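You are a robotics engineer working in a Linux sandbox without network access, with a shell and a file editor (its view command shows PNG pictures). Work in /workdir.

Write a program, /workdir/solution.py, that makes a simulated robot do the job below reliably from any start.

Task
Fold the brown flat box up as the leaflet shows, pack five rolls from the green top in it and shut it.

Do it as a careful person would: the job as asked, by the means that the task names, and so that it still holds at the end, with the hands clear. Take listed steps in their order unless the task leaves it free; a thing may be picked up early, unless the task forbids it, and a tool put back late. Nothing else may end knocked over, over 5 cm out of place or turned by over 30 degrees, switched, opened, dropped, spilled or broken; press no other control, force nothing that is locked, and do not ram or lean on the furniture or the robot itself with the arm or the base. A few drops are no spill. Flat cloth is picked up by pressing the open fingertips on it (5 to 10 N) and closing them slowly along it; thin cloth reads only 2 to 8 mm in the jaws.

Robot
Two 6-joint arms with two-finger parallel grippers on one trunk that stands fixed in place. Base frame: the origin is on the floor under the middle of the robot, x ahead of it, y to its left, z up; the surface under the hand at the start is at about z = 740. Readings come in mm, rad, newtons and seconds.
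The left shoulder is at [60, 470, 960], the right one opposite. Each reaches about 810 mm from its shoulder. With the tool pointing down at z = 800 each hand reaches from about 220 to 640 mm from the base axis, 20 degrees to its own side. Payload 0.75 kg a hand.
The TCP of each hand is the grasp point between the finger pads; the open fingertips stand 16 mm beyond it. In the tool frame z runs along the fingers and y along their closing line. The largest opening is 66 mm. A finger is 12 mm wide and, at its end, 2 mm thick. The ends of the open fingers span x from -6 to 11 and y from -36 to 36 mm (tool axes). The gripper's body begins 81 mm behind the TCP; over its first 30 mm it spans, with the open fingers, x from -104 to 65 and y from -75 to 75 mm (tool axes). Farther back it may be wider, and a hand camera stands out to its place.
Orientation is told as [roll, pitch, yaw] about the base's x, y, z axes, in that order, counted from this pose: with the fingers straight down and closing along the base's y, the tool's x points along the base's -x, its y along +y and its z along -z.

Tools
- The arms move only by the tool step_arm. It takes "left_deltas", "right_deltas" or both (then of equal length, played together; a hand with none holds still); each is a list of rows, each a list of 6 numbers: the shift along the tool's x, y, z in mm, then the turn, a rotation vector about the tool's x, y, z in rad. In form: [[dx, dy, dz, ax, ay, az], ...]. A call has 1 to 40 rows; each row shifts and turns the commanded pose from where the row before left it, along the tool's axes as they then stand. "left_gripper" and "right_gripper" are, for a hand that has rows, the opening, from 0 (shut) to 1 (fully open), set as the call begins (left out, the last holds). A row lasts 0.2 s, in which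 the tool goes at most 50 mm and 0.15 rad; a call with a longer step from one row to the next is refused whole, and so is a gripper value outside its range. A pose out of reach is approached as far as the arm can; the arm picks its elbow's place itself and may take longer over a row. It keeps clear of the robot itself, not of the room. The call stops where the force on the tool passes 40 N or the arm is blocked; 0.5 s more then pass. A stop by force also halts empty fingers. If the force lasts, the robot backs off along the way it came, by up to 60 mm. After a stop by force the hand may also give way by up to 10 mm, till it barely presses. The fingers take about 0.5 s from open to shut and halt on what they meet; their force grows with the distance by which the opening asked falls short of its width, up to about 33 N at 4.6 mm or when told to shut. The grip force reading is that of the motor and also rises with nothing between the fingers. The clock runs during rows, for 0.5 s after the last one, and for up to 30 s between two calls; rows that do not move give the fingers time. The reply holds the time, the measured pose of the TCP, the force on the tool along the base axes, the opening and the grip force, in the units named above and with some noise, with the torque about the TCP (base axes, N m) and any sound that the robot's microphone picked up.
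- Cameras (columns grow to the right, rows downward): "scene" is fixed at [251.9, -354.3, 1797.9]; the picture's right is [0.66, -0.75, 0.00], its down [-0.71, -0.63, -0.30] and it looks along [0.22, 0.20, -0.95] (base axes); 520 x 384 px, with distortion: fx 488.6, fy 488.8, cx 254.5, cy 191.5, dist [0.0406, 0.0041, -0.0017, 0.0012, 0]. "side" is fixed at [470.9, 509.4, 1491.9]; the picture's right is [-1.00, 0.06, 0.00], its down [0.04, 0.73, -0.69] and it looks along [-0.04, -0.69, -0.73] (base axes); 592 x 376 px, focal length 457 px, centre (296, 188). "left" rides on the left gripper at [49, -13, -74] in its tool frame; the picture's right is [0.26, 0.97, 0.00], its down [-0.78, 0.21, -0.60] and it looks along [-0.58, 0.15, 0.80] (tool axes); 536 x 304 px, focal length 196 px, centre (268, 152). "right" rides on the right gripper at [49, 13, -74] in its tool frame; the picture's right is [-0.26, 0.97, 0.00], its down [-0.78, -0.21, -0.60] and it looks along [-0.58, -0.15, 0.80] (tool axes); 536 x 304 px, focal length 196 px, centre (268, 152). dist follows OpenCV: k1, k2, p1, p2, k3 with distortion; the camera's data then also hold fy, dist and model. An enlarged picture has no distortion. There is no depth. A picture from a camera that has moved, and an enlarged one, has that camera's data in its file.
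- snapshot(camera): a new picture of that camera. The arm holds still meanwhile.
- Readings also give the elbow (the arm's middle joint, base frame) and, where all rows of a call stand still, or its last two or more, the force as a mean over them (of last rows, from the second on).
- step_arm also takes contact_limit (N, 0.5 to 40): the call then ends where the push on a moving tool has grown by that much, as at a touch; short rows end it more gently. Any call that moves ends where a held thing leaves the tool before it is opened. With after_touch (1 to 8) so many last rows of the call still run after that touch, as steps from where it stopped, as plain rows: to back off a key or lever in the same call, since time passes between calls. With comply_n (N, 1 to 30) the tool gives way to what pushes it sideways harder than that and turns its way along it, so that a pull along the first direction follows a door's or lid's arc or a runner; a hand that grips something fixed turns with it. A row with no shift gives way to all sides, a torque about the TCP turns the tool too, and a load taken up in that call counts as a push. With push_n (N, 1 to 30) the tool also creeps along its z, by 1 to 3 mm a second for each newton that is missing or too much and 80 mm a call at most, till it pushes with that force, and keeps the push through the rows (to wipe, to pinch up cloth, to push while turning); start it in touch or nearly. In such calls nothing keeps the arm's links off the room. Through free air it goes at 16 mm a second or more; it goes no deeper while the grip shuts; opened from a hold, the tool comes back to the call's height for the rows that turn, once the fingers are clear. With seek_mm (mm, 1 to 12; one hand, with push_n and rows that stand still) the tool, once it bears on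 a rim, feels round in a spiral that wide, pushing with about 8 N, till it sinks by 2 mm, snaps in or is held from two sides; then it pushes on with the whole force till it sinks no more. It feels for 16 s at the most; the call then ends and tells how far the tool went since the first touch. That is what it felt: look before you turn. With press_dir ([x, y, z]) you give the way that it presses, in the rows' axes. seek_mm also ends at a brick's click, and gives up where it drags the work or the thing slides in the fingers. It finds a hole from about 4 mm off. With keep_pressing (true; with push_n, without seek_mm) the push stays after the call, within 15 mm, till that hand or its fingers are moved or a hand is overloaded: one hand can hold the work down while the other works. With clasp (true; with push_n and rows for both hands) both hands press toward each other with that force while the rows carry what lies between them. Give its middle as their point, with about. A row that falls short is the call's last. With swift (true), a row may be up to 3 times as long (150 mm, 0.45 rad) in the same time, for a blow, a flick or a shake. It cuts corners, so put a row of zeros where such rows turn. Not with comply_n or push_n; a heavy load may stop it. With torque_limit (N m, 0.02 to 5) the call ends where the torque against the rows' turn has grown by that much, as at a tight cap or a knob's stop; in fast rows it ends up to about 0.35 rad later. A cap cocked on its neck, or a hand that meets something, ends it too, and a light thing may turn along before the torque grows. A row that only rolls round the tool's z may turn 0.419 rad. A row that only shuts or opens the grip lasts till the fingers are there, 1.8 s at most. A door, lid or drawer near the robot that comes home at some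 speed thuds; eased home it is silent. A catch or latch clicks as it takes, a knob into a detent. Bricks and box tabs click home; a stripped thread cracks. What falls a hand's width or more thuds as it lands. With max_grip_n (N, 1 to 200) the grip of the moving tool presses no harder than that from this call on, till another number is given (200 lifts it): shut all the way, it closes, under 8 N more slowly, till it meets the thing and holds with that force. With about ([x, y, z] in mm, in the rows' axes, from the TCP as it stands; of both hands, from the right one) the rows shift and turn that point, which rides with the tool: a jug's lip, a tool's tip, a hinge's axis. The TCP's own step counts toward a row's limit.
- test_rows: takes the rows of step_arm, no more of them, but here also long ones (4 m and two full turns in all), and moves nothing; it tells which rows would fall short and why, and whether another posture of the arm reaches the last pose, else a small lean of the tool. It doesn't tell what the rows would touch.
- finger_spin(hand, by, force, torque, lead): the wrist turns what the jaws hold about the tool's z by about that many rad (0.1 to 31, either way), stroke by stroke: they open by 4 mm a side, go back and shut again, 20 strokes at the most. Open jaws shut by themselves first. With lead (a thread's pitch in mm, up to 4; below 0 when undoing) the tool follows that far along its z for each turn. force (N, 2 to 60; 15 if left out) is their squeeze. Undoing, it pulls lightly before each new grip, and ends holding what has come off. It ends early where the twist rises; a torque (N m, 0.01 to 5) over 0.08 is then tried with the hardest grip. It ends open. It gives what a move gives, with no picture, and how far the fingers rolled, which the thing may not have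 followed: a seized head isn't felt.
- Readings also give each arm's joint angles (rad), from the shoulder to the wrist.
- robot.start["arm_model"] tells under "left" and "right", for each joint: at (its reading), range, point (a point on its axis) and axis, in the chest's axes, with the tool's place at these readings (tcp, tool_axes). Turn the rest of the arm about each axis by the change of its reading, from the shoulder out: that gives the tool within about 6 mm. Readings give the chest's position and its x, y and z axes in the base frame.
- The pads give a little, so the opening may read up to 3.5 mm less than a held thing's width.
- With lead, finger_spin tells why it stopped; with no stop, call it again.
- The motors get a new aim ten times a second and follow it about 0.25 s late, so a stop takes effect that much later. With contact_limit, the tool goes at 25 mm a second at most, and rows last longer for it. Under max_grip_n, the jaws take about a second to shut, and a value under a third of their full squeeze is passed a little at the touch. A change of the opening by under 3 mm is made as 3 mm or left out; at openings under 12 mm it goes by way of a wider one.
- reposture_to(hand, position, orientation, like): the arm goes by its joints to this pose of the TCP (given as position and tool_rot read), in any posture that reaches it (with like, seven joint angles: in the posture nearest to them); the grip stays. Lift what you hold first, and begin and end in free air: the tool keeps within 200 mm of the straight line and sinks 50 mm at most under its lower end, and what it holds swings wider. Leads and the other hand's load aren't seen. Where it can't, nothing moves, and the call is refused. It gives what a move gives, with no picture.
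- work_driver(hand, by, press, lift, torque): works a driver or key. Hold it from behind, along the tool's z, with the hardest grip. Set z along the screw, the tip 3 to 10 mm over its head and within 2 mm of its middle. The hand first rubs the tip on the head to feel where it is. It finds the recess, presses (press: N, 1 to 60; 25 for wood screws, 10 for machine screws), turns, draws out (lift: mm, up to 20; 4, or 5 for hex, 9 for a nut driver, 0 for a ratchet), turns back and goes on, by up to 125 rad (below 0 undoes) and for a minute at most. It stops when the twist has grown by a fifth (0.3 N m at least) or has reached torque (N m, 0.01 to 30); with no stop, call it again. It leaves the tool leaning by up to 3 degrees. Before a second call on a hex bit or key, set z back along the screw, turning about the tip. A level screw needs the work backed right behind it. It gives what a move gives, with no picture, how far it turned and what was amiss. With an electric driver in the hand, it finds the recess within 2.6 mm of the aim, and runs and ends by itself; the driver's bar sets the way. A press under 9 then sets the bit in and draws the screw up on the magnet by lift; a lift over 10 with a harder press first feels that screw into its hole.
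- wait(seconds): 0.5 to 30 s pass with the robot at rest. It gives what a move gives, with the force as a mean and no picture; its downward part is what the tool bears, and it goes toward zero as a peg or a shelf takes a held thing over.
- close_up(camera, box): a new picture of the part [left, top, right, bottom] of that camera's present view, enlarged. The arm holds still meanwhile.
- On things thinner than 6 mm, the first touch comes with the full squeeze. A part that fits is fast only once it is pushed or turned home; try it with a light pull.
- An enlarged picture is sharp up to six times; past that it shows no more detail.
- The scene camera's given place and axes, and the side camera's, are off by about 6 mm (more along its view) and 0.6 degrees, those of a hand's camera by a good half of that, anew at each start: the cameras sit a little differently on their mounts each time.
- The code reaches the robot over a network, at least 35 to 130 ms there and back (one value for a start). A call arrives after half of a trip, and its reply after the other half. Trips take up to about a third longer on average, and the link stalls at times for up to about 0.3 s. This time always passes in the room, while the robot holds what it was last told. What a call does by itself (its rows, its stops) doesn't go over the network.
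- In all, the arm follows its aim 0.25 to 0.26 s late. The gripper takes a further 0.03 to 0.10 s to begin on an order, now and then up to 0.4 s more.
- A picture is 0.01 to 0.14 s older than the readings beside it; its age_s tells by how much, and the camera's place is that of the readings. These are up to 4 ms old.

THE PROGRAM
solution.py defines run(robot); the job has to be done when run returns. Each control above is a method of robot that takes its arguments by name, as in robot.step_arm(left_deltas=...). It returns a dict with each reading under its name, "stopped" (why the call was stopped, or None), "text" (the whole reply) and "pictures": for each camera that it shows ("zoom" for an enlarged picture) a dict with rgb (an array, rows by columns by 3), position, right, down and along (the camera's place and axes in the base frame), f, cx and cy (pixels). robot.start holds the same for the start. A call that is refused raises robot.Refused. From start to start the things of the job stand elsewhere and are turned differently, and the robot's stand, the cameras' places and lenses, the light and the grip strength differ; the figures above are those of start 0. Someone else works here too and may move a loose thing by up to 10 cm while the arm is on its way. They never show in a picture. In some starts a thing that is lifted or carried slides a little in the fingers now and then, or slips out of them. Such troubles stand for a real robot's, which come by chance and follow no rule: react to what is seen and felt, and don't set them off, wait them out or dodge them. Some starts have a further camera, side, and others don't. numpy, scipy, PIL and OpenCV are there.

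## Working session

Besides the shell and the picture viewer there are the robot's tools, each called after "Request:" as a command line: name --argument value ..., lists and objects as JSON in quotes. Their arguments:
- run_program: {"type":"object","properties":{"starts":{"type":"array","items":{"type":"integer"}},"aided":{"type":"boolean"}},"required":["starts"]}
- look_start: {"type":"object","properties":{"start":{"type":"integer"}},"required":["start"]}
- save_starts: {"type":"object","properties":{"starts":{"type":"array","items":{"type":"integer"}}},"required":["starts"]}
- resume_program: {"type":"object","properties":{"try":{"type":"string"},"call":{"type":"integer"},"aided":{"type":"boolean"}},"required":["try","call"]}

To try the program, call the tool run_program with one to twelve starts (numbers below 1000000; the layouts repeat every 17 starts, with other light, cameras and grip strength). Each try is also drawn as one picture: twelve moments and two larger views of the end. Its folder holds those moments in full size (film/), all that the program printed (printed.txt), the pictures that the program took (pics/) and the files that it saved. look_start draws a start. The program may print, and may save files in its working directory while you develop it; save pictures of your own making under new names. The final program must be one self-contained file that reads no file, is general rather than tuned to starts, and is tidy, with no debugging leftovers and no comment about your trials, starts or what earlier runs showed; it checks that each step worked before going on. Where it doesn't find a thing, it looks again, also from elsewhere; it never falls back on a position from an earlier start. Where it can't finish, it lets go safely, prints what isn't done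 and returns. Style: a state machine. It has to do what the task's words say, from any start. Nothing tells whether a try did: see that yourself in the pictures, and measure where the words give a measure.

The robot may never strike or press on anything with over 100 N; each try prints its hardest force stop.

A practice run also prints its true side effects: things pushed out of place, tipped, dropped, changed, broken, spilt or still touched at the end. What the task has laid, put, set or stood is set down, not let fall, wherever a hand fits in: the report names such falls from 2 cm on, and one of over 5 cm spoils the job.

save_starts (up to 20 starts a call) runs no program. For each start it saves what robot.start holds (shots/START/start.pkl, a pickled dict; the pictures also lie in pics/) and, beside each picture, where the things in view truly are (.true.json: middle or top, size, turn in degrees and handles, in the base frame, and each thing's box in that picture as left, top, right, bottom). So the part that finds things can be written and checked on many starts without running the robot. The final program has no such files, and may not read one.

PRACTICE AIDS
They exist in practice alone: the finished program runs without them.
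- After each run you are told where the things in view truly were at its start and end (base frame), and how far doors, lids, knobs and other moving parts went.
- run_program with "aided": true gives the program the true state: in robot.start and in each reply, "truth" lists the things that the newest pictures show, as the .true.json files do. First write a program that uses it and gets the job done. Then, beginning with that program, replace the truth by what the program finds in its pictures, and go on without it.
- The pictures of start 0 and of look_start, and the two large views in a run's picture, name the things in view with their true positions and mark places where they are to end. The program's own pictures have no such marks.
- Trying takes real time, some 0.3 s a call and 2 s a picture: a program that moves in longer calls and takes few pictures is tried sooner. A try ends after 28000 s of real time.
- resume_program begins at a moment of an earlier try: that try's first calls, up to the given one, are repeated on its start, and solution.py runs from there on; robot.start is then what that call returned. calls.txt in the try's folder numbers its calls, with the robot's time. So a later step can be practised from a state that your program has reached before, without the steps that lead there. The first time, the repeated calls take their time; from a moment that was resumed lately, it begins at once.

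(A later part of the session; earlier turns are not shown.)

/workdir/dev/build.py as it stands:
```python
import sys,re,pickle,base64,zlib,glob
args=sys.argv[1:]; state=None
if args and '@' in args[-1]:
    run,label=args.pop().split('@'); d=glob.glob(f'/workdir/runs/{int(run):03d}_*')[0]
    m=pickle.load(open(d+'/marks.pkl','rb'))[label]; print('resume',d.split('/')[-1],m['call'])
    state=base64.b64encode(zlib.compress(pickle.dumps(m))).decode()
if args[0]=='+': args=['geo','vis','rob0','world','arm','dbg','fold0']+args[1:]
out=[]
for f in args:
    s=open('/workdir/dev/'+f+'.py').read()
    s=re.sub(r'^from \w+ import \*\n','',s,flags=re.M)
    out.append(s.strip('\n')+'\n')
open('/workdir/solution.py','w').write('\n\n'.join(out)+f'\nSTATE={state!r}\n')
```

Request:
resume_program --try "070_start7" --call 45 --aided true

```text
start 7: the program ran to its end; ended at 164 s after 77 calls; force stops 0; side effects: none; picture: runs/071_start7/film.png
truly, at the start (base frame, mm): brown flat box middle [447.0, -117.0, 741.0], turned 138.0 degrees; roll middle [539.0, 266.0, 750.0], turned 88.0 degrees; brown flat box inside top [446.0, -119.0, 743.0], turned 138.0 degrees; roll middle [321.0, 251.0, 750.0], turned -20.0 degrees; roll middle [431.0, 160.0, 750.0], turned -4.0 degrees; roll middle [559.0, 164.0, 750.0], turned 111.0 degrees; roll middle [328.0, 173.0, 750.0], turned -90.0 degrees; brown flat box right back ear middle [276.0, -108.0, 741.0], turned to 0.0 degrees (shut 90.0, open 0.0); brown flat box right side middle [349.0, -28.0, 741.0], turned to 0.0 degrees (shut 90.0, open 0.0); brown flat box back wall middle [375.0, -198.0, 741.0], turned to -0.0 degrees (shut 90.0, open 0.0); brown flat box right lid wing middle [212.0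, -194.0, 741.0], turned to 0.0 degrees (shut 90.0, open 0.0); brown flat box right front ear middle [421.0, 52.0, 741.0], turned to -0.0 degrees (shut 90.0, open 0.0); brown flat box lid middle [305.0, -274.0, 741.0], turned to -0.0 degrees (shut 90.0, open 0.0); brown flat box front wall middle [520.0, -37.0, 741.0], turned to -0.0 degrees (shut 90.0, open 0.0); brown flat box wall top middle [540.0, -15.0, 741.0], turned to -0.0 degrees (shut 90.0, open 0.0); brown flat box left back ear middle [474.0, -286.0, 741.0], turned to 0.0 degrees (shut 90.0, open 0.0)
truly, at the end (base frame, mm): brown flat box middle [452.0, -125.0, 742.0], turned 138.0 degrees; roll middle [372.0, 217.0, 750.0], turned 174.0 degrees; brown flat box inside top [451.0, -126.0, 743.0], turned 138.0 degrees; roll middle [438.0, 213.0, 750.0], turned 1.0 degrees; roll middle [328.0, 173.0, 750.0], turned -90.0 degrees; roll middle [321.0, 251.0, 750.0], turned -20.0 degrees; roll middle [539.0, 266.0, 750.0], turned 88.0 degrees; brown flat box right side middle [352.0, -36.0, 742.0], turned to 0.0 degrees (shut 90.0, open 0.0); brown flat box right front ear middle [424.0, 44.0, 742.0], turned to 0.1 degrees (shut 90.0, open 0.0); brown flat box right back ear middle [281.0, -117.0, 742.0], turned to 0.1 degrees (shut 90.0, open 0.0); brown flat box front wall middle [524.0, -44.0, 742.0], turned to 0.1 degrees (shut 90.0, open 0.0); brown flat box back wall middle [380.0, -206.0, 742.0], turned to -0.0 degrees (shut 90.0, open 0.0); brown flat box wall top middle [544.0, -21.0, 742.0], turned to -0.0 degrees (shut 90.0, open 0.0); brown flat box inner wall middle [563.0, 1.0, 742.0], turned to -0.0 degrees (shut 90.0, open 0.0); brown flat box right lid wing middle [218.0, -204.0, 742.0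], turned to 0.1 degrees (shut 90.0, open 0.0); brown flat box lid middle [312.0, -283.0, 741.0], turned to 0.0 degrees (shut 90.0, open 0.0)
truly, parts that move: brown flat box right back ear turns from 90 (shut) to 0 (open) degrees: 0 at the start, 0 to 0.1 on the way, 0.1 at the end; brown flat box right side turns from 90 (shut) to 0 (open) degrees: 0 at the start, 0 to 11.2 on the way, 0 at the end; brown flat box back wall turns from 90 (shut) to 0 (open) degrees: -0 at the start, -0 to 0.1 on the way, -0 at the end; brown flat box right lid wing turns from 90 (shut) to 0 (open) degrees: 0 at the start, 0 to 0.1 on the way, 0.1 at the end; brown flat box right front ear turns from 90 (shut) to 0 (open) degrees: -0 at the start, -0 to 0.1 on the way, 0.1 at the end; brown flat box lid turns from 90 (shut) to 0 (open) degrees: -0 at the start, -0.1 to -0 on the way, 0 at the end; brown flat box front wall turns from 90 (shut) to 0 (open) degrees: -0 at the start, -0 to 0.2 on the way, 0.1 at the end; brown flat box wall top turns from 90 (shut) to 0 (open) degrees: -0 at the start, -0 to -0 on the way, -0 at the end
```

```bash
cd /workdir; cut -c1-200 runs/071_start7/log.txt; cat src/2_vision.py
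```

```text
46 74s experiment:2041 R14 tip -94,-79,114 miss 0,1,3 w66 g0 F1,-12,0 |  box 447 -117 -42 
47 SEE right experiment:2041 ok clash 0.01 0.3s box 443 -124 -41.9 err [-3.9 -6.5  0.1] NS=-0/0
48 76s experiment:2044 R6 tip -131,-1,31 miss 1,-1,1 w66 g0 F0,2,3 |  box 447 -117 -42 
49 SEE right experiment:2044 ok clash 0.04 0.1s box 443 -123 -41.9 err [-3.6 -6.   0.1] 
50 77s land:1031 R1 tip -131,-1,30 miss 1,-1,-0 w66 g0 F2,-15,3 |  box 447 -117 -42 
51 78s land:1031 R1 tip -133,-1,30 miss -1,-1,-0 w66 g0 F2,-11,3 |  box 447 -117 -42 
52 79s land:1032 R2 tip -133,-1,6 miss -1,-1,1 w66 g0 F1,-1,4 |  box 447 -117 -42 
53 80s land:1032 R1 tip -132,2,7 miss -1,2,2 w66 g0 F-3,17,-5 |  box 447 -117 -42 
54 80s land:1032 R1 tip -132,-1,6 miss 0,-1,1 w66 g0 F-0,1,4 |  box 447 -117 -42 
55 82s land:1033 R4 tip -132,-1,0 miss 0,-1,1 w66 g0 F1,-4,23 |  box 447 -117 -42 
VARIANT 8 15.5 3 0
56 87s experiment:2047 R1 tip -131,-1,0 miss 0,-1,1 w61 g8 F-1,4,24 |  box 446 -116 -42 
57 88s experiment:2049 R2 tip -131,-1,0 miss -3,-1,1 w61 g8 F-1,5,20 |  box 446 -116 -42 
58 90s experiment:2051 R2 tip -131,-1,2 miss -3,-1,1 w61 g8 F-0,11,11 | NS=3 box 446 -116 -42 
    tips [-5.5  1.2  0.8] [55.2  1.3  1.2] [ 0.2 -0.2  0.1  0.5  0.3 -0.2]
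59 90s experiment:2051 R1 tip -131,-1,3 miss -3,-1,1 w61 g8 F-0,13,10 | NS=5 box 446 -116 -42 
    tips [-5.7  1.3  1. ] [55.   1.4  3. ] [ 0.4 -0.2  0.1 -0.2  0.3  0.4]
60 92s experiment:2051 R1 tip -131,-1,5 miss -3,-1,2 w60 g9 F-1,9,9 | NS=7 box 446 -116 -42 
    tips [-5.4  1.4  1.1] [54.9  1.4  5.2] [ 0.4 -0.2  0.1 -0.1  0.3  0.4]
61 92s experiment:2051 R1 tip -131,-1,5 miss -3,-1,1 w60 g8 F-2,14,8 | NS=9 box 446 -116 -42 
    tips [-5.4  1.2  1.2] [54.8  1.2  6.9] [ 0.6 -0.3  0.3 -0.7 -0.1  0.9]
62 93s experiment:2051 R1 tip -131,-1,6 miss -3,-1,1 w60 g8 F-2,10,9 | NS=11 box 446 -116 -42 
    tips [-5.6  1.   1.1] [54.3  1.1  8.4] [ 0.7 -0.2  0.1 -1.2  0.1  1.4]
63 94s experiment:2053 R2 tip -132,0,2 miss -0,0,2 w66 g0 F2,-15,4 |  box 448 -116 -42 
64 96s experiment:2053 R4 tip -132,2,74 miss -0,2,4 w66 g0 F0,1,-7 |  box 448 -116 -42 
65 98s experiment:2041 R8 tip -99,-77,115 miss -5,3,4 w66 g0 F-3,14,-3 |  box 448 -116 -42 
66 SEE right experiment:2041 ok clash 0.01 0.3s box 444 -122 -42.2 err [-4.3 -6.1 -0.2] NS=-0/0
67 100s experiment:2044 R6 tip -133,1,30 miss -1,1,0 w66 g0 F0,-0,3 |  box 448 -116 -42 
68 SEE right experiment:2044 ok clash 0.05 0.1s box 444 -122 -42.2 err [-4.  -6.  -0.2] 
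69 101s land:1031 R1 tip -133,1,30 miss -1,1,-0 w66 g0 F2,-9,2 |  box 448 -116 -42 
70 102s land:1031 R1 tip -132,-0,31 miss -1,-0,1 w66 g0 F-3,16,-6 |  box 448 -116 -42 
71 103s land:1032 R2 tip -131,-1,4 miss 1,-1,-1 w66 g0 F-1,3,4 |  box 448 -116 -42 
72 104s land:1032 R1 tip -130,-1,2 miss 2,-1,-3 w66 g0 F2,-13,3 |  box 448 -116 -42 
73 105s land:1032 R1 tip -130,2,6 miss 1,2,1 w66 g0 F0,-1,-6 |  box 448 -116 -42 
74 106s land:1033 R4 tip -131,3,1 miss 1,3,1 w66 g0 F1,-4,18 |  box 448 -116 -42 
VARIANT 14 19 3 0
75 112s experiment:2047 R1 tip -131,3,1 miss 1,3,1 w61 g12 F1,-1,18 |  box 447 -115 -42 
76 113s experiment:2049 R3 tip -131,3,1 miss -3,3,1 w61 g12 F-3,18,18 |  box 447 -115 -42 
77 114s experiment:2051 R2 tip -131,0,2 miss -3,0,2 w59 g11 F-1,7,11 | NS=4 box 446 -117 -42 
    tips [-5.1 -0.3  0.9] [54.1 -0.2  1.4] [ 0.2 -0.4  0.4  0.5 -0.5 -0.2]
78 115s experiment:2051 R1 tip -131,-0,3 miss -3,-0,1 w59 g10 F-3,18,11 | NS=6 box 446 -117 -42 
    tips [-4.9  0.1  0.8] [54.   0.2  3. ] [ 0.3 -0.3  0.3  0.1 -0.3  0.1]
79 116s experiment:2051 R1 tip -131,-0,4 miss -3,-0,1 w59 g11 F-3,17,12 | NS=8 box 446 -117 -42 
    tips [-5.   0.1  0.9] [53.8  0.2  5. ] [ 0.4 -0.2  0.2 -0.1 -0.2  0.3]
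80 117s experiment:2051 R1 tip -130,-1,5 miss -3,-1,1 w59 g10 F-4,16,12 | NS=9 box 446 -117 -42 
    tips [-5.4  0.5  1.2] [53.3  0.7  6.5] [ 0.7 -0.4  0.4 -0.9 -0.4  0.9]
81 118s experiment:2051 R1 tip -130,-1,6 miss -3,-1,1 w59 g10 F-4,16,11 | NS=11 box 446 -118 -41 
    tips [-5.7  1.   0.9] [52.7  1.6  8. ] [ 0.8 -0.6  0.8 -1.3 -0.8  0.9]
82 119s experiment:2053 R2 tip -132,0,2 miss -1,0,2 w66 g0 F1,-16,7 |  box 448 -119 -42 
83 120s experiment:2053 R4 tip -133,-0,70 miss -1,-0,0 w66 g0 F0,-0,-6 |  box 448 -118 -42 
84 122s experiment:2041 R8 tip -97,-79,111 miss -3,1,-0 w66 g0 F-2,14,-2 |  box 448 -118 -42 
85 SEE right experiment:2041 ok clash 0.01 0.3s box 444 -124 -41.5 err [-3.9 -6.5  0.5] NS=-1/0
86 125s experiment:2044 R6 tip -132,-3,27 miss 0,-3,-3 w66 g0 F2,-8,3 |  box 448 -118 -42 
87 SEE right experiment:2044 ok clash 0.04 0.1s box 444 -124 -41.5 err [-3.7 -6.2  0.5] 
88 126s land:1031 R1 tip -131,0,28 miss 1,0,-1 w66 g0 F2,-16,2 |  box 448 -118 -42 
89 126s land:1031 R1 tip -131,0,29 miss 1,0,-0 w66 g0 F-2,15,-5 |  box 448 -118 -42 
90 128s land:1032 R2 tip -131,-2,2 miss 1,-2,-2 w66 g0 F3,-11,4 |  box 448 -118 -42 
91 128s land:1032 R1 tip -133,1,3 miss -1,1,-1 w66 g0 F-2,17,-6 |  box 448 -118 -42 
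92 129s land:1032 R1 tip -133,1,4 miss -1,1,0 w66 g0 F-1,14,-7 |  box 448 -118 -42 
93 130s land:1033 R4 tip -133,1,1 miss -2,1,2 w65 g0 F3,-9,18 |  box 448 -118 -42 
VARIANT 8 15.5 3 -1.5
94 132s experiment:2047 R1 tip -139,1,0 miss -7,1,2 w54 g1 F-2,8,20 |  box 447 -117 -42 
95 133s experiment:2049 R3 tip -139,1,0 miss -3,1,1 w53 g1 F1,0,17 |  box 447 -117 -42 
96 134s experiment:2051 R2 tip -139,1,2 miss -3,1,1 w53 g0 F-3,15,10 |  box 447 -117 -42 
    tips [ 6.4 -0.7  0.8] [59.1 -1.   1.1] [ 0.2 -0.2  0.1  0.3 -0.3  0.4]
97 135s experiment:2051 R1 tip -139,1,3 miss -3,1,1 w52 g0 F-3,16,9 |  box 447 -117 -42 
    tips [ 6.2 -0.6  0.8] [58.6 -0.7  2.5] [ 0.4 -0.1 -0.1 -0.2 -0.   0.6]
98 136s experiment:2051 R1 tip -139,0,4 miss -3,0,1 w52 g0 F-2,16,9 |  box 447 -117 -42 
    tips [ 6.4 -0.5  0.9] [58.6 -0.3  4.2] [ 0.5 -0.1 -0.1 -0.5  0.1  0.5]
99 137s experiment:2051 R1 tip -140,0,5 miss -4,0,1 w54 g0 F-4,16,8 |  box 447 -117 -42 
    tips [ 6.  -0.5  0.9] [60.1  0.1  6.4] [ 0.5 -0.5  0.6 -0.3 -0.8 -0. ]
100 138s experiment:2051 R1 tip -139,0,6 miss -3,0,1 w54 g0 F-4,8,9 |  box 447 -117 -42 
    tips [ 5.8 -0.5  1.1] [59.6  0.3  7.7] [ 0.8 -0.3  0.3 -1.2 -0.5  0.6]
101 139s experiment:2053 R2 tip -138,-1,2 miss 1,-1,2 w66 g0 F2,-15,3 |  box 451 -123 -42 
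102 140s experiment:2053 R3 tip -131,-1,69 miss 1,-1,-0 w66 g0 F-0,-0,-6 |  box 451 -123 -42 
103 142s experiment:2041 R8 tip -97,-79,111 miss -2,1,-1 w66 g0 F-1,14,-2 |  box 451 -123 -42 
104 SEE right experiment:2041 ok clash 0.01 0.3s box 447 -129 -41.6 err [-4.2 -5.7  0.4] NS=-0/0
105 145s experiment:2044 R6 tip -131,-1,29 miss 1,-1,-1 w66 g0 F1,-8,3 |  box 451 -123 -42 
106 SEE right experiment:2044 ok clash 0.04 0.1s box 447 -128 -41.6 err [-3.8 -5.4  0.4] 
107 146s land:1031 R1 tip -131,-1,29 miss 1,-1,-1 w66 g0 F1,-12,2 |  box 451 -123 -42 
108 146s land:1031 R1 tip -132,1,29 miss -0,1,-1 w66 g0 F-3,15,-5 |  box 451 -123 -42 
109 148s land:1032 R2 tip -131,1,7 miss 1,1,2 w66 g0 F-1,2,4 |  box 451 -123 -42 
110 148s land:1032 R1 tip -131,-1,5 miss 1,-1,-0 w66 g0 F1,-6,4 |  box 451 -123 -42 
111 149s land:1032 R1 tip -131,-0,4 miss 1,-0,-0 w66 g0 F1,-7,3 |  box 451 -123 -42 
112 151s land:1033 R4 tip -132,2,0 miss 0,2,1 w66 g0 F-1,7,18 |  box 451 -123 -42 
VARIANT 8 15.5 0 0
113 156s experiment:2047 R1 tip -130,2,1 miss 2,2,1 w61 g8 F1,-7,15 |  box 451 -122 -42 
114 157s experiment:2049 R2 tip -129,2,1 miss 0,2,1 w61 g8 F-1,4,16 |  box 451 -122 -42 
115 158s experiment:2051 R2 tip -130,1,2 miss -0,1,2 w61 g7 F-1,13,9 | NS=3 box 450 -123 -42 
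    tips [-7.  -1.   0.9] [53.7 -1.   1.3] [-0.1 -0.2  0.   0.3 -0.1 -0.2]
116 159s experiment:2051 R1 tip -130,1,3 miss -0,1,2 w60 g8 F-1,17,8 | NS=6 box 450 -123 -42 
    tips [-7.  -0.5  0.9] [53.5 -0.6  3.3] [-0.1 -0.2  0.1  0.2 -0.2 -0.1]
117 160s experiment:2051 R1 tip -130,1,4 miss -0,1,1 w60 g8 F-2,16,9 | NS=7 box 450 -123 -42 
    tips [-7.  -0.5  1.1] [53.3 -0.5  5. ] [ 0.1 -0.2  0.1 -0.3 -0.1  0.3]
118 161s experiment:2051 R1 tip -130,0,5 miss -0,0,1 w60 g7 F-2,17,9 | NS=9 box 450 -123 -42 
    tips [-6.9 -0.4  0.8] [53.1 -0.5  6.5] [ 0.3 -0.3  0.3 -0.7 -0.5  0.7]
119 162s experiment:2051 R1 tip -130,1,6 miss -0,1,1 w60 g7 F-2,9,10 | NS=11 box 450 -123 -42 
    tips [-6.8 -0.6  1. ] [53.  -0.7  8.5] [ 0.4 -0.3  0.2 -1.  -0.4  1. ]
120 163s experiment:2053 R2 tip -129,2,3 miss 0,2,2 w66 g0 F2,-10,3 |  box 452 -125 -42 
121 164s experiment:2053 R3 tip -132,1,72 miss 0,1,2 w66 g0 F0,1,-6 |  box 452 -125 -42 
SHOT end  box 452 -125 -42 [[372.0, 217.0, 750.0, 0.0], [438.0, 213.0, 750.0, 0.0], [328.0, 173.0, 750.0, 0.0], [321.0, 251.0, 750.0, 0.0], [539.0, 266.0, 750.0, 0.0]]
END real 69 offsets [ 0.5  0.5 -0.9  0.4  1.   3.8] [ 1.6  0.3 -0.1 -5.2  1.4  2.4]
# -------------------------------------------------------------------------------------------------------- pictures

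def ramp(values, low, high):
    return np.clip((values - low) / (high - low), 0, 1)


class View:
    """One picture with its camera. Its layer `card` is 1 on brown card, -1 on the green top and 0 elsewhere."""

    def __init__(self, name, picture):
        self.name = name
        right, down = unit(picture["right"]), np.asarray(picture["down"], float)
        down = unit(down - right * (down @ right))
        self.given = frame(np.column_stack([right, down, np.cross(right, down)]), picture["position"])
        self.pose, self.joints = self.given, None
        self.f = vec(picture["f"], picture.get("fy", picture["f"]))
        self.centre = vec(picture["cx"], picture["cy"]) - 0.5
        self.dist = np.asarray(picture.get("dist", np.zeros(5)), float)
        self.size = picture["rgb"].shape[1::-1]
        smooth = cv2.GaussianBlur(picture["rgb"].astype(np.float32), (0, 0), 0.8) + 4.0
        self.light = np.ascontiguousarray(smooth[..., 1])
        self.white = np.log(np.minimum(smooth[..., 0], smooth[..., 2]))
        red, blue = np.log(smooth[..., 0] / self.light), np.log(smooth[..., 2] / self.light)
        self.tone = red - blue
        self.card = (ramp(red, 0.03, 0.09) * ramp(-blue, 0.11, 0.18) - ramp(-red, 0.08, 0.15)) * ramp(self.light, 14, 26)
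        self.shade = np.log(self.light + 15)
        self.hidden = np.zeros(self.size[::-1], np.uint8)

    def hide(self, tool, width):
        """Leaves a gripper's fingers out of what is taken for the box."""
        for side in (1, -1):
            rails = np.stack([finger_section(side, width, back) for back in (-2, 100)], 1)
            corners = np.vstack([clipped(rail) for rail in apply(inverse(self.pose) @ tool, rails)])
            if len(corners) >= 3:
                fill_hull(self.hidden, self.pixels(corners))

    def pixels(self, points):
        """Pixel places of points given in the camera's frame."""
        xy = points[..., :2] / np.maximum(points[..., 2:], 1.0)
        if self.dist.any():
            k1, k2, p1, p2, k3 = self.dist[:5]
            r2 = np.minimum((xy ** 2).sum(-1), 1.0)
            x, y = xy[..., 0], xy[..., 1]
            g = 1 + r2 * (k1 + r2 * (k2 + r2 * k3))
            xy = np.stack([x * g + 2 * p1 * x * y + p2 * (r2 + 2 * x * x),
                           y * g + p1 * (r2 + 2 * y * y) + 2 * p2 * x * y], -1)
        return xy * self.f + self.centre

    def project(self, points):
        return self.pixels(apply(inverse(self.pose), points))

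    def inside(self, pixels, margin=1.0):
        return ((pixels > margin) & (pixels < vec(*self.size) - 1 - margin)).all(-1)

    def shows(self, pixels, margin=1.0):
        return self.inside(pixels, margin) & (self.sample(self.hidden, pixels) == 0)

    @staticmethod
    def sample(layer, pixels):
        p = np.clip(pixels, -9, 9999).astype(np.float32)
        rows = p.reshape(len(p), -1, 2)
        values = cv2.remap(layer, rows[..., 0], rows[..., 1], cv2.INTER_LINEAR, borderMode=cv2.BORDER_REPLICATE)
        return values.reshape(p.shape[:-1])

    def from_above(self, layer, grid):
        """A layer's values at a grid of points, and which of them are in the picture."""
        at = self.project(grid)
        return self.sample(layer, at), self.inside(at) & (apply(inverse(self.pose), grid)[..., 2] > 0)


def finger_section(side, width, back):
    """The corners of a finger, with some room round it, so far behind its tip (tool frame)."""
    return np.array([(x, side * (width / 2 + y), TIP[2] - back)
                     for x in (-3 - 0.35 * back, 8 + 0.22 * back) for y in (-1 + 0.05 * back, 4 + 0.46 * back)])


def level_grid(low, high, cell, z):
    x, y = np.meshgrid(np.arange(low[0], high[0], cell), np.arange(low[1], high[1], cell), indexing="ij")
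    return np.dstack([x, y, np.full(x.shape, z)])


def on_panel(name, points):
    """Which points of a panel's plane lie within its outline."""
    corners = np.array(PANELS[name][3], float)
    sides, to = np.roll(corners, -1, 0) - corners, points[:, None, :2] - corners
    return (sides[:, 0] * to[..., 1] > sides[:, 1] * to[..., 0]).all(1)


def make_edges(name, spacing=4.0):
    """Points along a panel's edges, the edge's direction there, and whether it is cut rather than creased."""
    corners = np.array(PANELS[name][3], float)
    points, ways = [], []
    for a, b in zip(corners, np.roll(corners, -1, 0)):
        count = int(np.linalg.norm(b - a) / spacing)
        for i in range(count):
            point = a + (b - a) * (i + 0.5) / count
            on_tab = name == "inner" and point[1] > 190 and 38 < abs(point[0]) < 78
            if not on_tab:
                points.append([*point, 0.0])
                ways.append([*unit(b - a), 0.0])
    points, ways = np.array(points), np.array(ways)
    return points, ways, ~np.any([on_panel(other, points + 2 * np.cross(ways, EZ)) for other in PANELS], 0)


EDGES = {name: make_edges(name) for name in PANELS}


def clipped(polygon, nearest=8.0):
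    """The part of a polygon that lies before the camera."""
    if polygon[:, 2].min() >= nearest:
        return polygon
    out = []
    for a, b in zip(polygon, np.roll(polygon, -1, 0)):
        if a[2] >= nearest:
            out.append(a)
        if (a[2] >= nearest) != (b[2] >= nearest):
            out.append(a + (b - a) * (nearest - a[2]) / (b[2] - a[2]))
    return np.array(out).reshape(-1, 3)


def fill_hull(mask, pixels):
    cv2.fillConvexPoly(mask, cv2.convexHull((np.clip(pixels, -8000, 8000) * 8).astype(np.int32)), 1, shift=3)


def box_mask(view, box_in_camera, frames, panels=PANELS):
    mask = np.zeros(view.size[::-1], np.uint8)
    for name in panels:
        faces = np.split(apply(box_in_camera @ frames[name], CORNERS[name]), 2)
        corners = np.vstack([clipped(face) for face in faces])
        if len(corners) >= 3:
            fill_hull(mask, view.pixels(corners))
    return mask


def edges_in_view(view, name, panel_in_camera):
    """A panel's edge points in the picture: on the panel, their pixels, normals there, and pixels for a mm."""
    points, ways, _ = EDGES[name]
    placed = apply(panel_in_camera, points)
    at = view.pixels(placed)
    keep = (placed[:, 2] > 25) & view.shows(at, 3)
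    along = (view.pixels(apply(panel_in_camera, points + ways)) - at)[keep]
    normals = along[:, ::-1] * (1, -1) / np.maximum(np.linalg.norm(along, axis=1), 1e-6)[:, None]
    return points[keep], at[keep], normals, view.f[0] / placed[keep, 2]


def card_edges(view, at, normals, halves):
    """How far along each normal, within so many pixels, brown card gives way to green or grey; nan where it doesn't."""
    index, rows = np.arange(49), np.arange(len(at))
    steps = np.outer(halves, np.linspace(-1, 1, 49))
    lines = at[:, None] + normals[:, None] * steps[..., None]
    tone, card, light = (view.sample(layer, lines) for layer in (view.tone, view.card, view.light))
    seen = view.shows(lines, 0)
    ahead = index + 2 * np.clip(np.round(62 / halves), 1, 14).astype(int)[:, None]
    beyond = rows[:, None], np.minimum(ahead, 48)
    ground = ((card < -0.3) | ((np.abs(tone) < 0.15) & (light > 60))) & seen
    drop = tone - tone[beyond]
    good = (drop > 0.3) & (card > 0.5) & seen & ground[beyond] & (ahead <= 48)
    j = np.argmax(np.where(good, drop - 0.1 * np.abs(index + ahead - 48) / 24, -9), 1)
    part = np.clip((tone - tone[beyond][rows, j, None]) / np.maximum(drop[rows, j, None], 0.3), 0, 1)
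    part = part * ((index >= j[:, None]) & (index <= ahead[rows, j, None]))
    return np.where(good[rows, j], steps[rows, j] + (part.sum(1) - 0.5) * halves / 24, np.nan)


class Outline:
    """The points where the card is seen to end against the green top, near the model's outline."""

    def __init__(self, view, box_in_camera, frames, reach, panels):
        self.view, self.groups = view, []
        mask = box_mask(view, box_in_camera, frames)
        for name in panels:
            placed = box_in_camera @ frames[name]
            points, middle, normals, scales = edges_in_view(view, name, placed)
            for normal in (normals, -normals) if len(points) else ():
                rise = ((view.pixels(apply(placed, points + EZ)) - middle) * normal).sum(1)
                edge = points + np.outer(np.sign(rise), EZ) * CARD / 2
                at = view.pixels(apply(placed, edge))
                beyond = at[:, None] + normal[:, None] * (1.5 + np.outer(scales, [0.5, 2.0, 4.0]))[..., None]
                free = view.sample(mask, beyond).max(1) == 0
                if free.any():
                    offsets = card_edges(view, at, normal, np.maximum(reach * scales, 2.0) + 3.0)
                    found = free & np.isfinite(offsets)
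                    if found.any():
                        self.groups.append((name, edge[found], (at + normal * offsets[:, None])[found],
                                            (normal / np.maximum(scales, 1.5)[:, None])[found]))
        self.count = sum(len(group[1]) for group in self.groups)

    def misfit(self, box_in_camera, frames):
        return np.concatenate([((self.view.pixels(apply(box_in_camera @ frames[name], points)) - at) * normals).sum(1)
                               for name, points, at, normals in self.groups])


def outline_clash(view, box_in_camera, frames):
    """The share of the model's outline at which the picture shows green within it or card outside it."""
    mask = box_mask(view, box_in_camera, frames)
    agree = clash = 0
    for name in PANELS:
        _, at, normals, scales = edges_in_view(view, name, box_in_camera @ frames[name])
        if len(at):
            step = normals * (2 + 4 * scales)[:, None]
            probes = np.stack([at + step, at - step], 1)
            within = view.sample(mask, probes) > 0
            seen = view.sample(view.card, probes) * np.where(within, 1, -1)
            seen = seen[(within[:, 0] != within[:, 1]) & view.shows(probes).all(1)]
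            agree += (seen > 0.5).all(1).sum()
            clash += (seen < -0.5).any(1).sum()
    return (clash + 2) / (agree + clash + 2)


def edge_support(view, box_in_camera, frames, panels=PANELS, play=1.0):
    """How much of these panels' edges the picture shows within `play` mm of the model's, and how much it lacks."""
    placed = {name: box_in_camera @ frames[name] for name in PANELS}
    points = np.vstack([apply(placed[name], EDGES[name][0]) for name in panels])
    ways = np.vstack([EDGES[name][1] @ placed[name][:3, :3].T for name in panels])
    cut = np.concatenate([EDGES[name][2] for name in panels])
    at = view.pixels(points)
    visible = (points[:, 2] > 25) & view.shows(at, 3)
    for name in PANELS:
        into = inverse(placed[name])
        eye, local = into[:3, 3], apply(into, points)
        behind = local[:, 2] * np.sign(eye[2]) < -1.0
        through = eye + (local - eye) * (eye[2] / np.where(behind, eye[2] - local[:, 2], 1))[:, None]
        visible &= ~(behind & on_panel(name, through))
    if not visible.any():
        return np.zeros(2)
    along = (view.pixels(points + ways) - at)[visible]
    length = np.maximum(np.linalg.norm(along, axis=1), 1e-6)
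    normals = along[:, ::-1] * (1, -1) / length[:, None]
    halves = (HALF + play) * view.f[0] / points[visible, 2] + 0.5
    lines = at[visible, None] + normals[:, None] * np.outer(halves, np.linspace(-1, 1, 9))[..., None]
    (shade, tone, card), (shade2, tone2, card2) = (
        [view.sample(layer, lines + k * normals[:, None]) for layer in (view.shade, view.tone, view.card)]
        for k in (-1.2, 1.2))
    step = np.maximum(ramp(np.abs(shade - shade2), 0.06, 0.16), ramp(np.abs(tone - tone2), 0.12, 0.3))
    found = (step * (np.maximum(card, card2) > 0.4) * (np.minimum(shade, shade2) > 3.75)).max(1)
    known = cut[visible] & (np.abs(card) > 0.4).all(1) & (np.abs(card2) > 0.4).all(1)
    _, cell = np.unique(at[visible] // 8 @ (1, 1000), return_inverse=True)
    crowding = np.maximum(np.bincount(cell, np.minimum(length, 2.5))[cell] / 2.5, 1)
    return np.array([found, known * (1 - found)]) @ (np.minimum(length, 1) / crowding)


def likeness(view, box_in_camera, frames, panels=PANELS, play=1.0):
    """A score for the edges that the model shares with the picture, and for the card rather than green it covers."""
    covered = view.card[box_mask(view, box_in_camera, frames) > view.hidden].sum()
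    scale = view.f[0] / (view.given[2, 3] - TABLE_Z)
    return edge_support(view, box_in_camera, frames, panels, play) @ (1, -0.7) + covered / scale ** 2 / 80


def likely_folds(view, box_in_camera, folds, options, count=4):
    """The few options for some folds, unlike each other, whose edges the picture shows best."""
    moving = carried_by(options[0])
    scores = [likeness(view, box_in_camera, panel_frames({**folds, **option}), moving, 2.0) for option in options]
    chosen = []
    for index in np.argsort(scores)[::-1]:
        option = options[index]
        if len(chosen) < count and all(max(abs(option[name] - other[name]) for name in option) > 8 for other in chosen):
            chosen.append(option)
    return chosen


def find_box(view, folds, near, yaws):
    """Place and yaw at which the box's shape best fits the card that a fixed camera sees, and how well."""
    cell, half = 4.0, 96
    grid = level_grid((-60, -900), (960, 560), cell, TABLE_Z)
    card, seen = view.from_above(view.card, grid)
    card = (card * seen).astype(np.float32)
    frames, eye = panel_frames(folds), view.pose[:3, 3]
    best = (-np.inf, None)
    for yaw in yaws:
        shape = np.zeros((2 * half + 1, 2 * half + 1), np.uint8)
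        for name in PANELS:
            rays = apply(on_table(*near, yaw) @ frames[name], CORNERS[name]) - eye
            shadow = (eye + rays * (TABLE_Z - eye[2]) / rays[:, 2:])[:, :2]
            fill_hull(shape, ((shadow - near) / cell + half)[:, ::-1])
        around = cv2.dilate(shape, np.ones((13, 13), np.uint8)) - shape
        score = cv2.filter2D(card, -1, (shape / shape.sum() - around / around.sum()).astype(np.float32) / 2,
                             borderType=cv2.BORDER_CONSTANT)
        i, j = np.unravel_index(np.argmax(score), score.shape)
        best = max(best, (score[i, j], (*grid[i, j, :2], yaw)), key=lambda entry: entry[0])
    return vec(*best[1]), best[0]


def find_rolls(view, low, high, floor=TABLE_Z, cell=1.5):
    """Middles of the white rolls that lie flat between two corners, the clearest first."""
    grid = level_grid(np.subtract(low, 40), np.add(high, 40), cell, floor + ROLL_HEIGHT)
    white, seen = view.from_above(view.white, grid)
    card, _ = view.from_above(view.card, grid)
    offsets = level_grid((-39, -39), (39.1, 39.1), cell, 0)
    radius, angle = np.hypot(offsets[..., 0], offsets[..., 1]), np.arctan2(offsets[..., 1], offsets[..., 0])

    def mean(layer, inner, outer, part=True):
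        area = ((radius >= inner) & (radius < outer) & part).astype(np.float32)
        return cv2.filter2D(layer.astype(np.float32), -1, area / area.sum(), borderType=cv2.BORDER_CONSTANT)

    ring = np.sort([mean(white, 16, 26, np.cos(angle - k * math.pi / 4) > 0.92) for k in range(8)], 0)[1]
    contrast = np.minimum(ring - mean(white, 0, 10), ring - mean(white, 29, 37))
    valid = (mean(seen, 0, 37) > 0.99) & (mean(np.abs(card), 29, 39) > 0.3)
    sharp = np.where(valid & (contrast > 0.3), mean(white, 21, 27) - mean(white, 27.5, 33), 0)
    rolls = []
    while sharp.max() > 0.15:
        middle = grid[np.unravel_index(np.argmax(sharp), sharp.shape)]
        distance = np.linalg.norm(grid - middle, axis=2)
        weights = np.where(distance < 5, np.maximum(sharp - 0.85 * sharp.max(), 0), 0)
        rolls.append(np.tensordot(weights, grid[..., :2], 2) / weights.sum())
        sharp[distance < 45] = 0
    return rolls


def fingertip_outline(side, width):
    """Points on the outline of one fingertip as its hand camera sees it, with the outline's direction (tool frame)."""
    a, b, c = (vec(x, side * (width / 2 + y), TIP[2]) for x, y in ((-2.1, 0), (7.2, 0), (7.2, 3.1)))
    from_a, from_c = vec(-0.35, side * 0.1, -1), vec(0.22, side * 0.39, -1)
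    backs = np.arange(3, 30, 2.5)
    points = [a + (b - a) * t for t in (0.25, 0.4, 0.6, 0.75)]
    points += [a + from_a * t for t in backs] + [c + from_c * t for t in backs]
    return np.array(points), np.array([EX] * 4 + [-from_a] * len(backs) + [from_c] * len(backs))


def robust_step(misfit, jac, x, centre, prior, scale, noise=0.0):
    """Least squares with Cauchy weights and a Gaussian prior, linear about x; gives the estimate and its information."""
    y = x
    for _ in range(4):
        r = misfit + jac @ (y - x)
        w = 1 / (1 + (r / scale) ** 2) / max(scale, noise) ** 2
        info = jac.T @ (jac * w[:, None]) + prior
        y = y - np.linalg.solve(info, jac.T @ (w * r) + prior @ (y - centre))
    return y, info


def fit_mount(view, mount, width):
    """The hand camera's true place on the tool, from where it sees the open fingertips; None if it doesn't see them."""
    x, sigma = np.zeros(6), vec(2.5, 2.5, 4, 0.005, 0.005, 0.005)
    for reach in (14, 8, 4, 2, 2):
        into, found = inverse(mount @ nudge(x)), []
        steps = np.arange(-reach - 3, reach + 3.01, 0.25)
        for side in (1, -1):
            points, ways = fingertip_outline(side, width)
            at = view.pixels(apply(into, points))
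            along = view.pixels(apply(into, points + ways)) - at
            normals = side * along[:, ::-1] * (1, -1) / np.linalg.norm(along, axis=1)[:, None]
            lines = view.sample(view.light, at[:, None] + normals[:, None] * steps[:, None])
            for point, pixel, normal, line in zip(points, at, normals, lines):
                dark, bright = line[:-20], line[20:]
                score = np.where((dark < 0.55 * bright) & (dark < 70), (bright - dark) / (dark + 20), 0)
                j = int(np.argmax(score))
                if score[j] > 0.6:
                    part = np.clip((bright[j] - line[j:j + 21]) / (bright[j] - dark[j]), 0, 1)
                    found.append((point, pixel + normal * (steps[j] + (part.sum() - 0.5) * 0.25), normal))
        if len(found) < 30:
            return None
        points, pixels, normals = (np.array(column) for column in zip(*found))

        def misfit(y):
            return ((view.pixels(apply(inverse(mount @ nudge(y)), points)) - pixels) * normals).sum(1)

        jac = np.column_stack([(misfit(x + e) - misfit(x)) / e.sum() for e in np.diag(sigma * 1e-3)])
        x, _ = robust_step(misfit(x), jac, x, np.zeros(6), np.diag(sigma ** -2), reach / 5)
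    return mount @ nudge(x) if (np.abs(misfit(x)) < 0.5).sum() >= 36 else None
```

```bash
cd /workdir; awk '$1>=45 && $1<=125' runs/070_start7/log.txt | cut -c1-150 | grep -v "land:.* R1 "
```

```text
46 74s fold_flap:1432 R14 tip -94,-79,114 miss 0,1,3 w66 g0 F0,-11,0 |  box 447 -117 -42 
47 SEE right fold_flap:1432 ok clash 0.02 0.3s box 443 -123 -41.9 err [-3.8 -6.4  0.1] NS=-1/0
48 76s fold_flap:1436 R6 tip -130,-1,31 miss 1,-1,1 w66 g0 F-0,2,4 |  box 447 -117 -42 
49 SEE right fold_flap:1437 ok clash 0.05 0.1s box 444 -123 -41.9 err [-3.4 -5.8  0.1] 
52 79s land:1032 R2 tip -133,0,6 miss -1,0,1 w66 g0 F1,2,4 |  box 447 -117 -42 
55 82s land:1033 R4 tip -131,1,0 miss 0,1,1 w66 g0 F1,-4,20 |  box 447 -117 -42 
56 88s fold:1044 R1 tip -130,1,0 miss 2,1,1 w61 g8 F1,-4,20 |  box 447 -117 -42 
57 91s fold:1072 R13 tip -126,-3,9 miss -2,-3,0 w55 g0 F-3,14,10 |  box 447 -119 -41 
58 94s fold:1072 R9 tip -122,-5,15 miss -3,-5,-2 w52 g0 F-7,-9,22 |  box 447 -119 -41 
59 95s fold:1072 R6 tip -115,-6,20 miss -2,-6,-2 w51 g0 F-11,-9,27 |  box 448 -121 -41 
60 96s fold:1078 R1 tip -114,-1,22 miss 2,-1,0 w51 g0 F1,2,8 |  box 450 -120 -41 
61 97s fold:1082 R3 tip -121,-0,19 miss 1,-0,3 w60 g0 F1,15,-3 |  box 451 -120 -41 
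62 99s fold:1082 R3 tip -125,2,11 miss 1,2,3 w61 g0 F1,3,-4 |  box 452 -119 -41 
63 100s fold:1083 R5 tip -127,2,80 miss -1,2,4 w61 g0 F0,0,-7 |  box 452 -119 -41 
64 102s fold_flap:1432 R8 tip -95,-78,113 miss -1,2,1 w66 g0 F-0,14,-3 |  box 452 -119 -41 
65 SEE right fold_flap:1432 ok clash 0.01 0.3s box 448 -124 -41.2 err [-4.1 -5.5 -0.2] NS=-1/0
66 105s fold_flap:1436 R6 tip -132,-0,30 miss -0,-0,-0 w66 g0 F1,0,3 |  box 452 -119 -41 
67 SEE right fold_flap:1437 ok clash 0.04 0.1s box 448 -124 -41.2 err [-3.9 -5.4 -0.2] 
70 108s land:1032 R2 tip -133,-1,5 miss -2,-1,-0 w66 g0 F-0,3,3 |  box 452 -119 -41 
73 111s land:1033 R4 tip -131,3,1 miss 0,3,1 w66 g0 F1,-13,19 |  box 452 -119 -41 
74 116s fold:1044 R1 tip -130,3,0 miss 2,3,1 w61 g9 F2,-11,20 |  box 452 -119 -41 
75 120s fold:1072 R13 tip -126,-6,9 miss -1,-6,-0 w54 g0 F-2,12,14 |  box 451 -123 -40 
76 122s fold:1072 R9 tip -122,-7,14 miss -3,-7,-2 w52 g0 F-9,-13,23 |  box 451 -124 -40 
77 124s fold:1072 R6 tip -117,-7,20 miss -4,-7,-2 w50 g0 F-14,-12,29 |  box 451 -124 -40 
78 125s fold:1078 R1 tip -115,-3,22 miss 3,-3,0 w50 g0 F1,3,7 |  box 453 -124 -40 
79 126s fold:1082 R3 tip -122,-1,19 miss 2,-1,3 w60 g0 F2,13,-1 |  box 455 -124 -40 
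80 128s fold:1082 R3 tip -126,-1,11 miss 1,-1,3 w63 g0 F1,16,-2 |  box 455 -124 -41 
81 129s fold:1083 R5 tip -129,1,78 miss -1,1,3 w63 g0 F-0,1,-7 |  box 455 -124 -41 
82 131s fold_flap:1432 R8 tip -96,-79,112 miss -1,1,0 w66 g0 F0,14,-3 |  box 455 -124 -41 
83 SEE right fold_flap:1432 ok clash 0.01 0.3s box 451 -130 -40.3 err [-4.4 -5.6  0.7] NS=-1/0
84 134s fold_flap:1436 R6 tip -133,-0,28 miss -1,-0,-2 w66 g0 F0,2,4 |  box 455 -124 -41 
85 SEE right fold_flap:1437 ok clash 0.03 0.1s box 451 -130 -40.3 err [-4.4 -5.7  0.7] 
88 136s land:1032 R2 tip -132,-1,3 miss 0,-1,-2 w66 g0 F0,-3,4 |  box 455 -124 -41 
91 140s land:1033 R4 tip -132,5,1 miss -0,5,1 w66 g0 F1,-3,15 |  box 455 -124 -41 
92 145s fold:1044 R1 tip -129,5,1 miss 2,5,1 w60 g8 F1,4,16 |  box 455 -124 -41 
93 148s fold:1072 R13 tip -126,-6,9 miss -2,-6,-0 w54 g0 F-4,-4,14 |  box 452 -130 -39 
94 151s fold:1072 R9 tip -122,-6,15 miss -3,-6,-1 w52 g0 F-9,-13,21 |  box 453 -130 -39 
95 153s fold:1072 R6 tip -116,-6,19 miss -4,-6,-2 w50 g0 F-14,-11,28 |  box 454 -130 -39 
96 154s fold:1078 R1 tip -113,-2,22 miss 4,-2,0 w51 g0 F-0,-1,6 |  box 457 -130 -39 
97 155s fold:1082 R3 tip -120,-0,19 miss 2,-0,3 w59 g0 F2,13,-0 |  box 458 -130 -39 
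98 156s fold:1082 R3 tip -125,-0,11 miss 2,-0,2 w62 g0 F0,11,-2 |  box 458 -130 -39 
99 158s fold:1083 R5 tip -127,2,78 miss -1,2,3 w62 g0 F-1,-0,-8 |  box 458 -131 -39 
100 160s fold_flap:1432 R8 tip -94,-80,112 miss 0,0,1 w66 g0 F1,14,-2 |  box 458 -131 -39 
101 SEE right fold_flap:1432 ok clash 0.01 0.3s box 453 -137 -39.1 err [-5.1 -5.5 -0.1] NS=-1/0
102 163s fold_flap:1436 R6 tip -132,-1,32 miss 0,-1,2 w66 g0 F1,3,4 |  box 458 -131 -39 
103 SEE right fold_flap:1437 ok clash 0.05 0.1s box 453 -136 -39.1 err [-4.9 -5.3 -0.1] 
106 165s land:1032 R2 tip -133,-0,6 miss -1,-0,1 w66 g0 F0,3,4 |  box 458 -131 -39 
109 168s land:1033 R4 tip -132,-2,0 miss 0,-2,1 w66 g0 F1,5,25 |  box 458 -131 -39 
110 174s fold:1044 R1 tip -132,-2,1 miss 0,-2,1 w60 g6 F1,-2,22 |  box 456 -129 -39 
111 177s fold:1072 R12 tip -128,-5,9 miss -1,-5,-0 w53 g0 F-4,-17,19 |  box 455 -131 -39 
112 180s fold:1072 R9 tip -124,-6,14 miss -3,-6,-2 w50 g0 F-9,-13,21 |  box 456 -131 -39 
113 181s fold:1072 R6 tip -116,-6,18 miss -1,-6,-4 w47 g0 F-10,-8,26 |  box 458 -133 -39 
114 182s fold:1078 R1 tip -115,-3,22 miss 2,-3,0 w51 g0 F2,1,8 |  box 460 -132 -39 
115 184s fold:1082 R3 tip -122,-1,19 miss 2,-1,3 w59 g0 F2,13,-1 |  box 461 -132 -39 
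116 185s fold:1082 R3 tip -126,-0,11 miss 1,-0,2 w62 g0 F2,14,-2 |  box 461 -132 -39 
117 186s fold:1083 R5 tip -127,3,79 miss 0,3,4 w62 g0 F0,-0,-6 |  box 462 -132 -39 
118 188s fold_flap:1432 R8 tip -95,-80,112 miss -0,-0,0 w66 g0 F1,12,-4 |  box 462 -132 -39 
119 SEE right fold_flap:1432 ok clash 0.01 0.3s box 457 -138 -39.2 err [-5.3 -6.  -0.2] NS=-0/0
120 191s fold_flap:1436 R6 tip -132,0,32 miss -0,0,2 w66 g0 F1,2,4 |  box 462 -132 -39 
121 SEE right fold_flap:1437 ok clash 0.04 0.1s box 457 -138 -39.2 err [-5.  -6.  -0.2] 
124 194s land:1032 R2 tip -134,1,6 miss -2,1,1 w66 g0 F-1,2,4 |  box 462 -132 -39 
```

```bash
cd /workdir; cat mock.py | head -70; cat build.py; cat passes.py
```

```text
"""kinematic dry run: python3 mock.py START... ; catches exceptions, joint limits, near hands"""
import sys,pickle,json,glob,traceback
sys.path.insert(0,'/workdir/tmp')
import sol
from sol import *
LIM=np.array([[-3.05,3.05],[-1.81,1.2217],[0.035,3.1],[-3.05,3.05],[-1.83,2.19],[-3.05,3.05]])
def site():
    f=sys._getframe(2)
    while f.f_code.co_name in ('send','push','move','settle','set_width','travel','look_from','observe','step_arm','note','park'): f=f.f_back
    return f'{f.f_code.co_name}:{f.f_lineno}'
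def seg(a,b,c,d):
    t=np.linspace(0,1,9)[:,None]; return np.linalg.norm((a+(b-a)*t)[:,None]-(c+(d-c)*t)[None],axis=2).min()
class Fake:
    class Refused(Exception): pass
    def __init__(s,k):
        s.start=pickle.load(open(f'/workdir/shots/{k}/start.pkl','rb')); s.r={k:v for k,v in s.start.items() if k!='pictures'}; s.r['stopped']=None
        s.T={h:pose_read(s.start,h) for h in SHOULDER}; s.q={h:joints_for(h,s.T[h]) for h in SHOULDER}; s.n=0; s.notes={}
    def note(s,what,v): k=(site(),what); s.notes[k]=max(s.notes.get(k,-1e9),round(float(v),2))
    def step_arm(s,**kw):
        s.n+=1; h='left' if 'left_deltas' in kw else 'right'; o='left' if h=='right' else 'right'
        for row in kw[h+'_deltas']:
            assert np.linalg.norm(row[:3])<=50 and np.linalg.norm(row[3:])<=0.15,row
            s.T[h]=T=s.T[h]@nudge(np.array(row)); q=joints_for(h,T,s.q[h])
            if q is None: s.note('unreachable',1); continue
            if np.abs(q-s.q[h]).max()>0.5: s.note('joint jump',np.abs(q-s.q[h]).max())
            s.q[h]=q
            for j in range(6):
                over=max(LIM[j,0]-q[j],q[j]-LIM[j,1])
                if over>-0.005: s.note(f'joint{j+1} over',over)
            if T[0,3]<255 and T[2,3]<900: s.note('x<255 by',255-T[0,3])
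            d=seg(*(apply(s.T[a],vec(0,0,z)) for a in (h,o) for z in (-90,-260)))
            if d<175: s.note('bodies nearer than 175 by',175-d)
        w=s.r[h+'_width']
        if h+'_gripper' in kw:
            w=kw[h+'_gripper']*66; f=site().split(':')[0]
            if w<1 and f=='carry': w=52; s.held=min(s.rolls,key=lambda r:np.linalg.norm(r-s.T[h][:2,3]))
            if f=='set_down' and w>55: s.held[:]=apply(s.T[h],TIP-6*EZ)[:2]
            if w<1 and f in('hold_front','click_tabs'): w=8
            if w<1 and f in('bring','hold_side'): w=2
        T=s.T[h]; s.r.update({h+'_position':list(T[:3,3]),h+'_tool_rot':list(Rotation.from_matrix(T[:3,:3]@DOWN).as_euler('xyz')),h+'_joint angles':np.insert(s.q[h],2,0),h+'_width':w,'heard':'click' if site().startswith('click') else ''})
        return dict(s.r)
    def snapshot(s,camera): s.n+=1; return s.start
    def close_up(s,camera,box): s.n+=1; return {'pictures':{'zoom':s.start['pictures'][camera]}}
def dry(k):
    th=[t for f in glob.glob(f'/workdir/shots/{k}/pics/*.true.json') for t in json.load(open(f))['things']]
    b=[t for t in th if t['name']=='brown flat box'][0]; rolls=[np.array(r) for r in {tuple(t['centre'][:2]) for t in th if t['name']=='roll'}]
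    R=Fake(k); job=Job(R); World.see=lambda *a,**k:True; Hand.view=lambda s,p:job.scene; Hand.look=lambda s:job.scene
    Hand.friction_lag=lambda s,q,way:np.zeros(6)
    def fb(view,folds,near,yaws):
        if not job.world.x[:2].any(): return vec(*b['centre'][:2],math.radians((b['yaw']+360)%360-180)),1
        f=sys._getframe(2).f_locals
        return job.world.x[:3]+(f.get('by',0),0,0),1
    sol.find_box=fb; R.rolls=rolls; sol.find_rolls=lambda v,lo,hi,*a,**k:[r.copy() for r in rolls if (r>lo).all() and (r<hi).all()]
    exec(open('/workdir/mock_extra.py').read(),globals(),locals())
    state='survey'
    try:
        while state!='done': state=getattr(job,state)()
    except Exception: print(k,state,traceback.format_exc()[-500:])
    return R
if __name__=='__main__':
    allnotes={}
    for k in sys.argv[1:]:
        R=dry(int(k)); print(k,'calls',R.n,end='; ')
        for key,v in R.notes.items(): allnotes.setdefault(key,[]).append((k,v))
    print()
    for key,v in allnotes.items(): print(*key,max(x[1] for x in v),'in',','.join(x[0] for x in v))
#!/usr/bin/env python3
"""build.py final | dev [RUN@label] [K=V ...]"""
import sys,glob,pickle,base64,zlib,os
args=sys.argv[1:]
parts=[open(f).read().strip('\n') for f in sorted(glob.glob('/workdir/src/[0-9]_*.py'))]
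src='\n\n\n'.join(parts)+'\n'
open('/workdir/tmp/sol.py','w').write(src)
if not args: sys.exit()
if args[0]=='dev':
    state=None; opts={}; ms=[]
    for a in args[1:]:
        if '=' in a: k,v=a.split('=',1); opts[k]=v
        elif '@' in a:
            run,label=a.split('@'); run,_,st=run.partition('/'); d=glob.glob(f'/workdir/runs/{int(run):03d}_'+(f'start{st}' if st else '*'))[0]
            marks=pickle.load(open(d+'/marks.pkl','rb'))
            key=[k for k in marks if k==label] or [k for k in marks if k.startswith(label)]
            m=marks[key[0]]; print('resume',d.split('/')[-1],key[0],m['call'])
            ms.append(m); state=base64.b64encode(zlib.compress(pickle.dumps(ms))).decode()
    src+=f'\n\nSTATE={state!r}\nOPTS={opts!r}\n'+open('/workdir/src/dev.py').read()
    if 'extra' in opts: src+='\n\n'+open('/workdir/src/'+opts['extra']+'.py').read()
open('/workdir/solution.py','w').write(src)
import sys,re
# passes.py RUN_DIR STATE KEY : per pass: max fold, look result, box
d,state,keys=sys.argv[1],sys.argv[2],sys.argv[3:]
on=False; mx={}; out=[]
for l in open(f'/workdir/runs/{d}/log.txt'):
    if 'MARK' in l: on=f'MARK {state}.' in l; continue
    if not on: continue
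    for k in keys:
        m=re.search(rf'\| .*\b{k}=(-?\d+)',l)
        if m: mx[k]=max(mx.get(k,-99),int(m.group(1))); mx['last'+k]=int(m.group(1))
    if 'stop;' in l: out.append('stop')
    if 'SEE' in l and ('fold_flap' in l or 'fold_ear' in l):
        if len([k for k in keys if k in mx]) and any(mx.get(k,0)>mx.get('last'+k,0)+8 for k in keys) or 'FAIL' in l:
            out.append(l.split()[0]+('FAIL' if 'FAIL' in l else '')+' max '+' '.join(f'{k}{mx[k]}' for k in keys if mx.get(k,0)>mx.get('last'+k,0)+8)+' -> '+' '.join(re.findall(rf'\b(?:{"|".join(keys)})=\S+',l)))
        mx={}
print(d,state,'; '.join(out))
```

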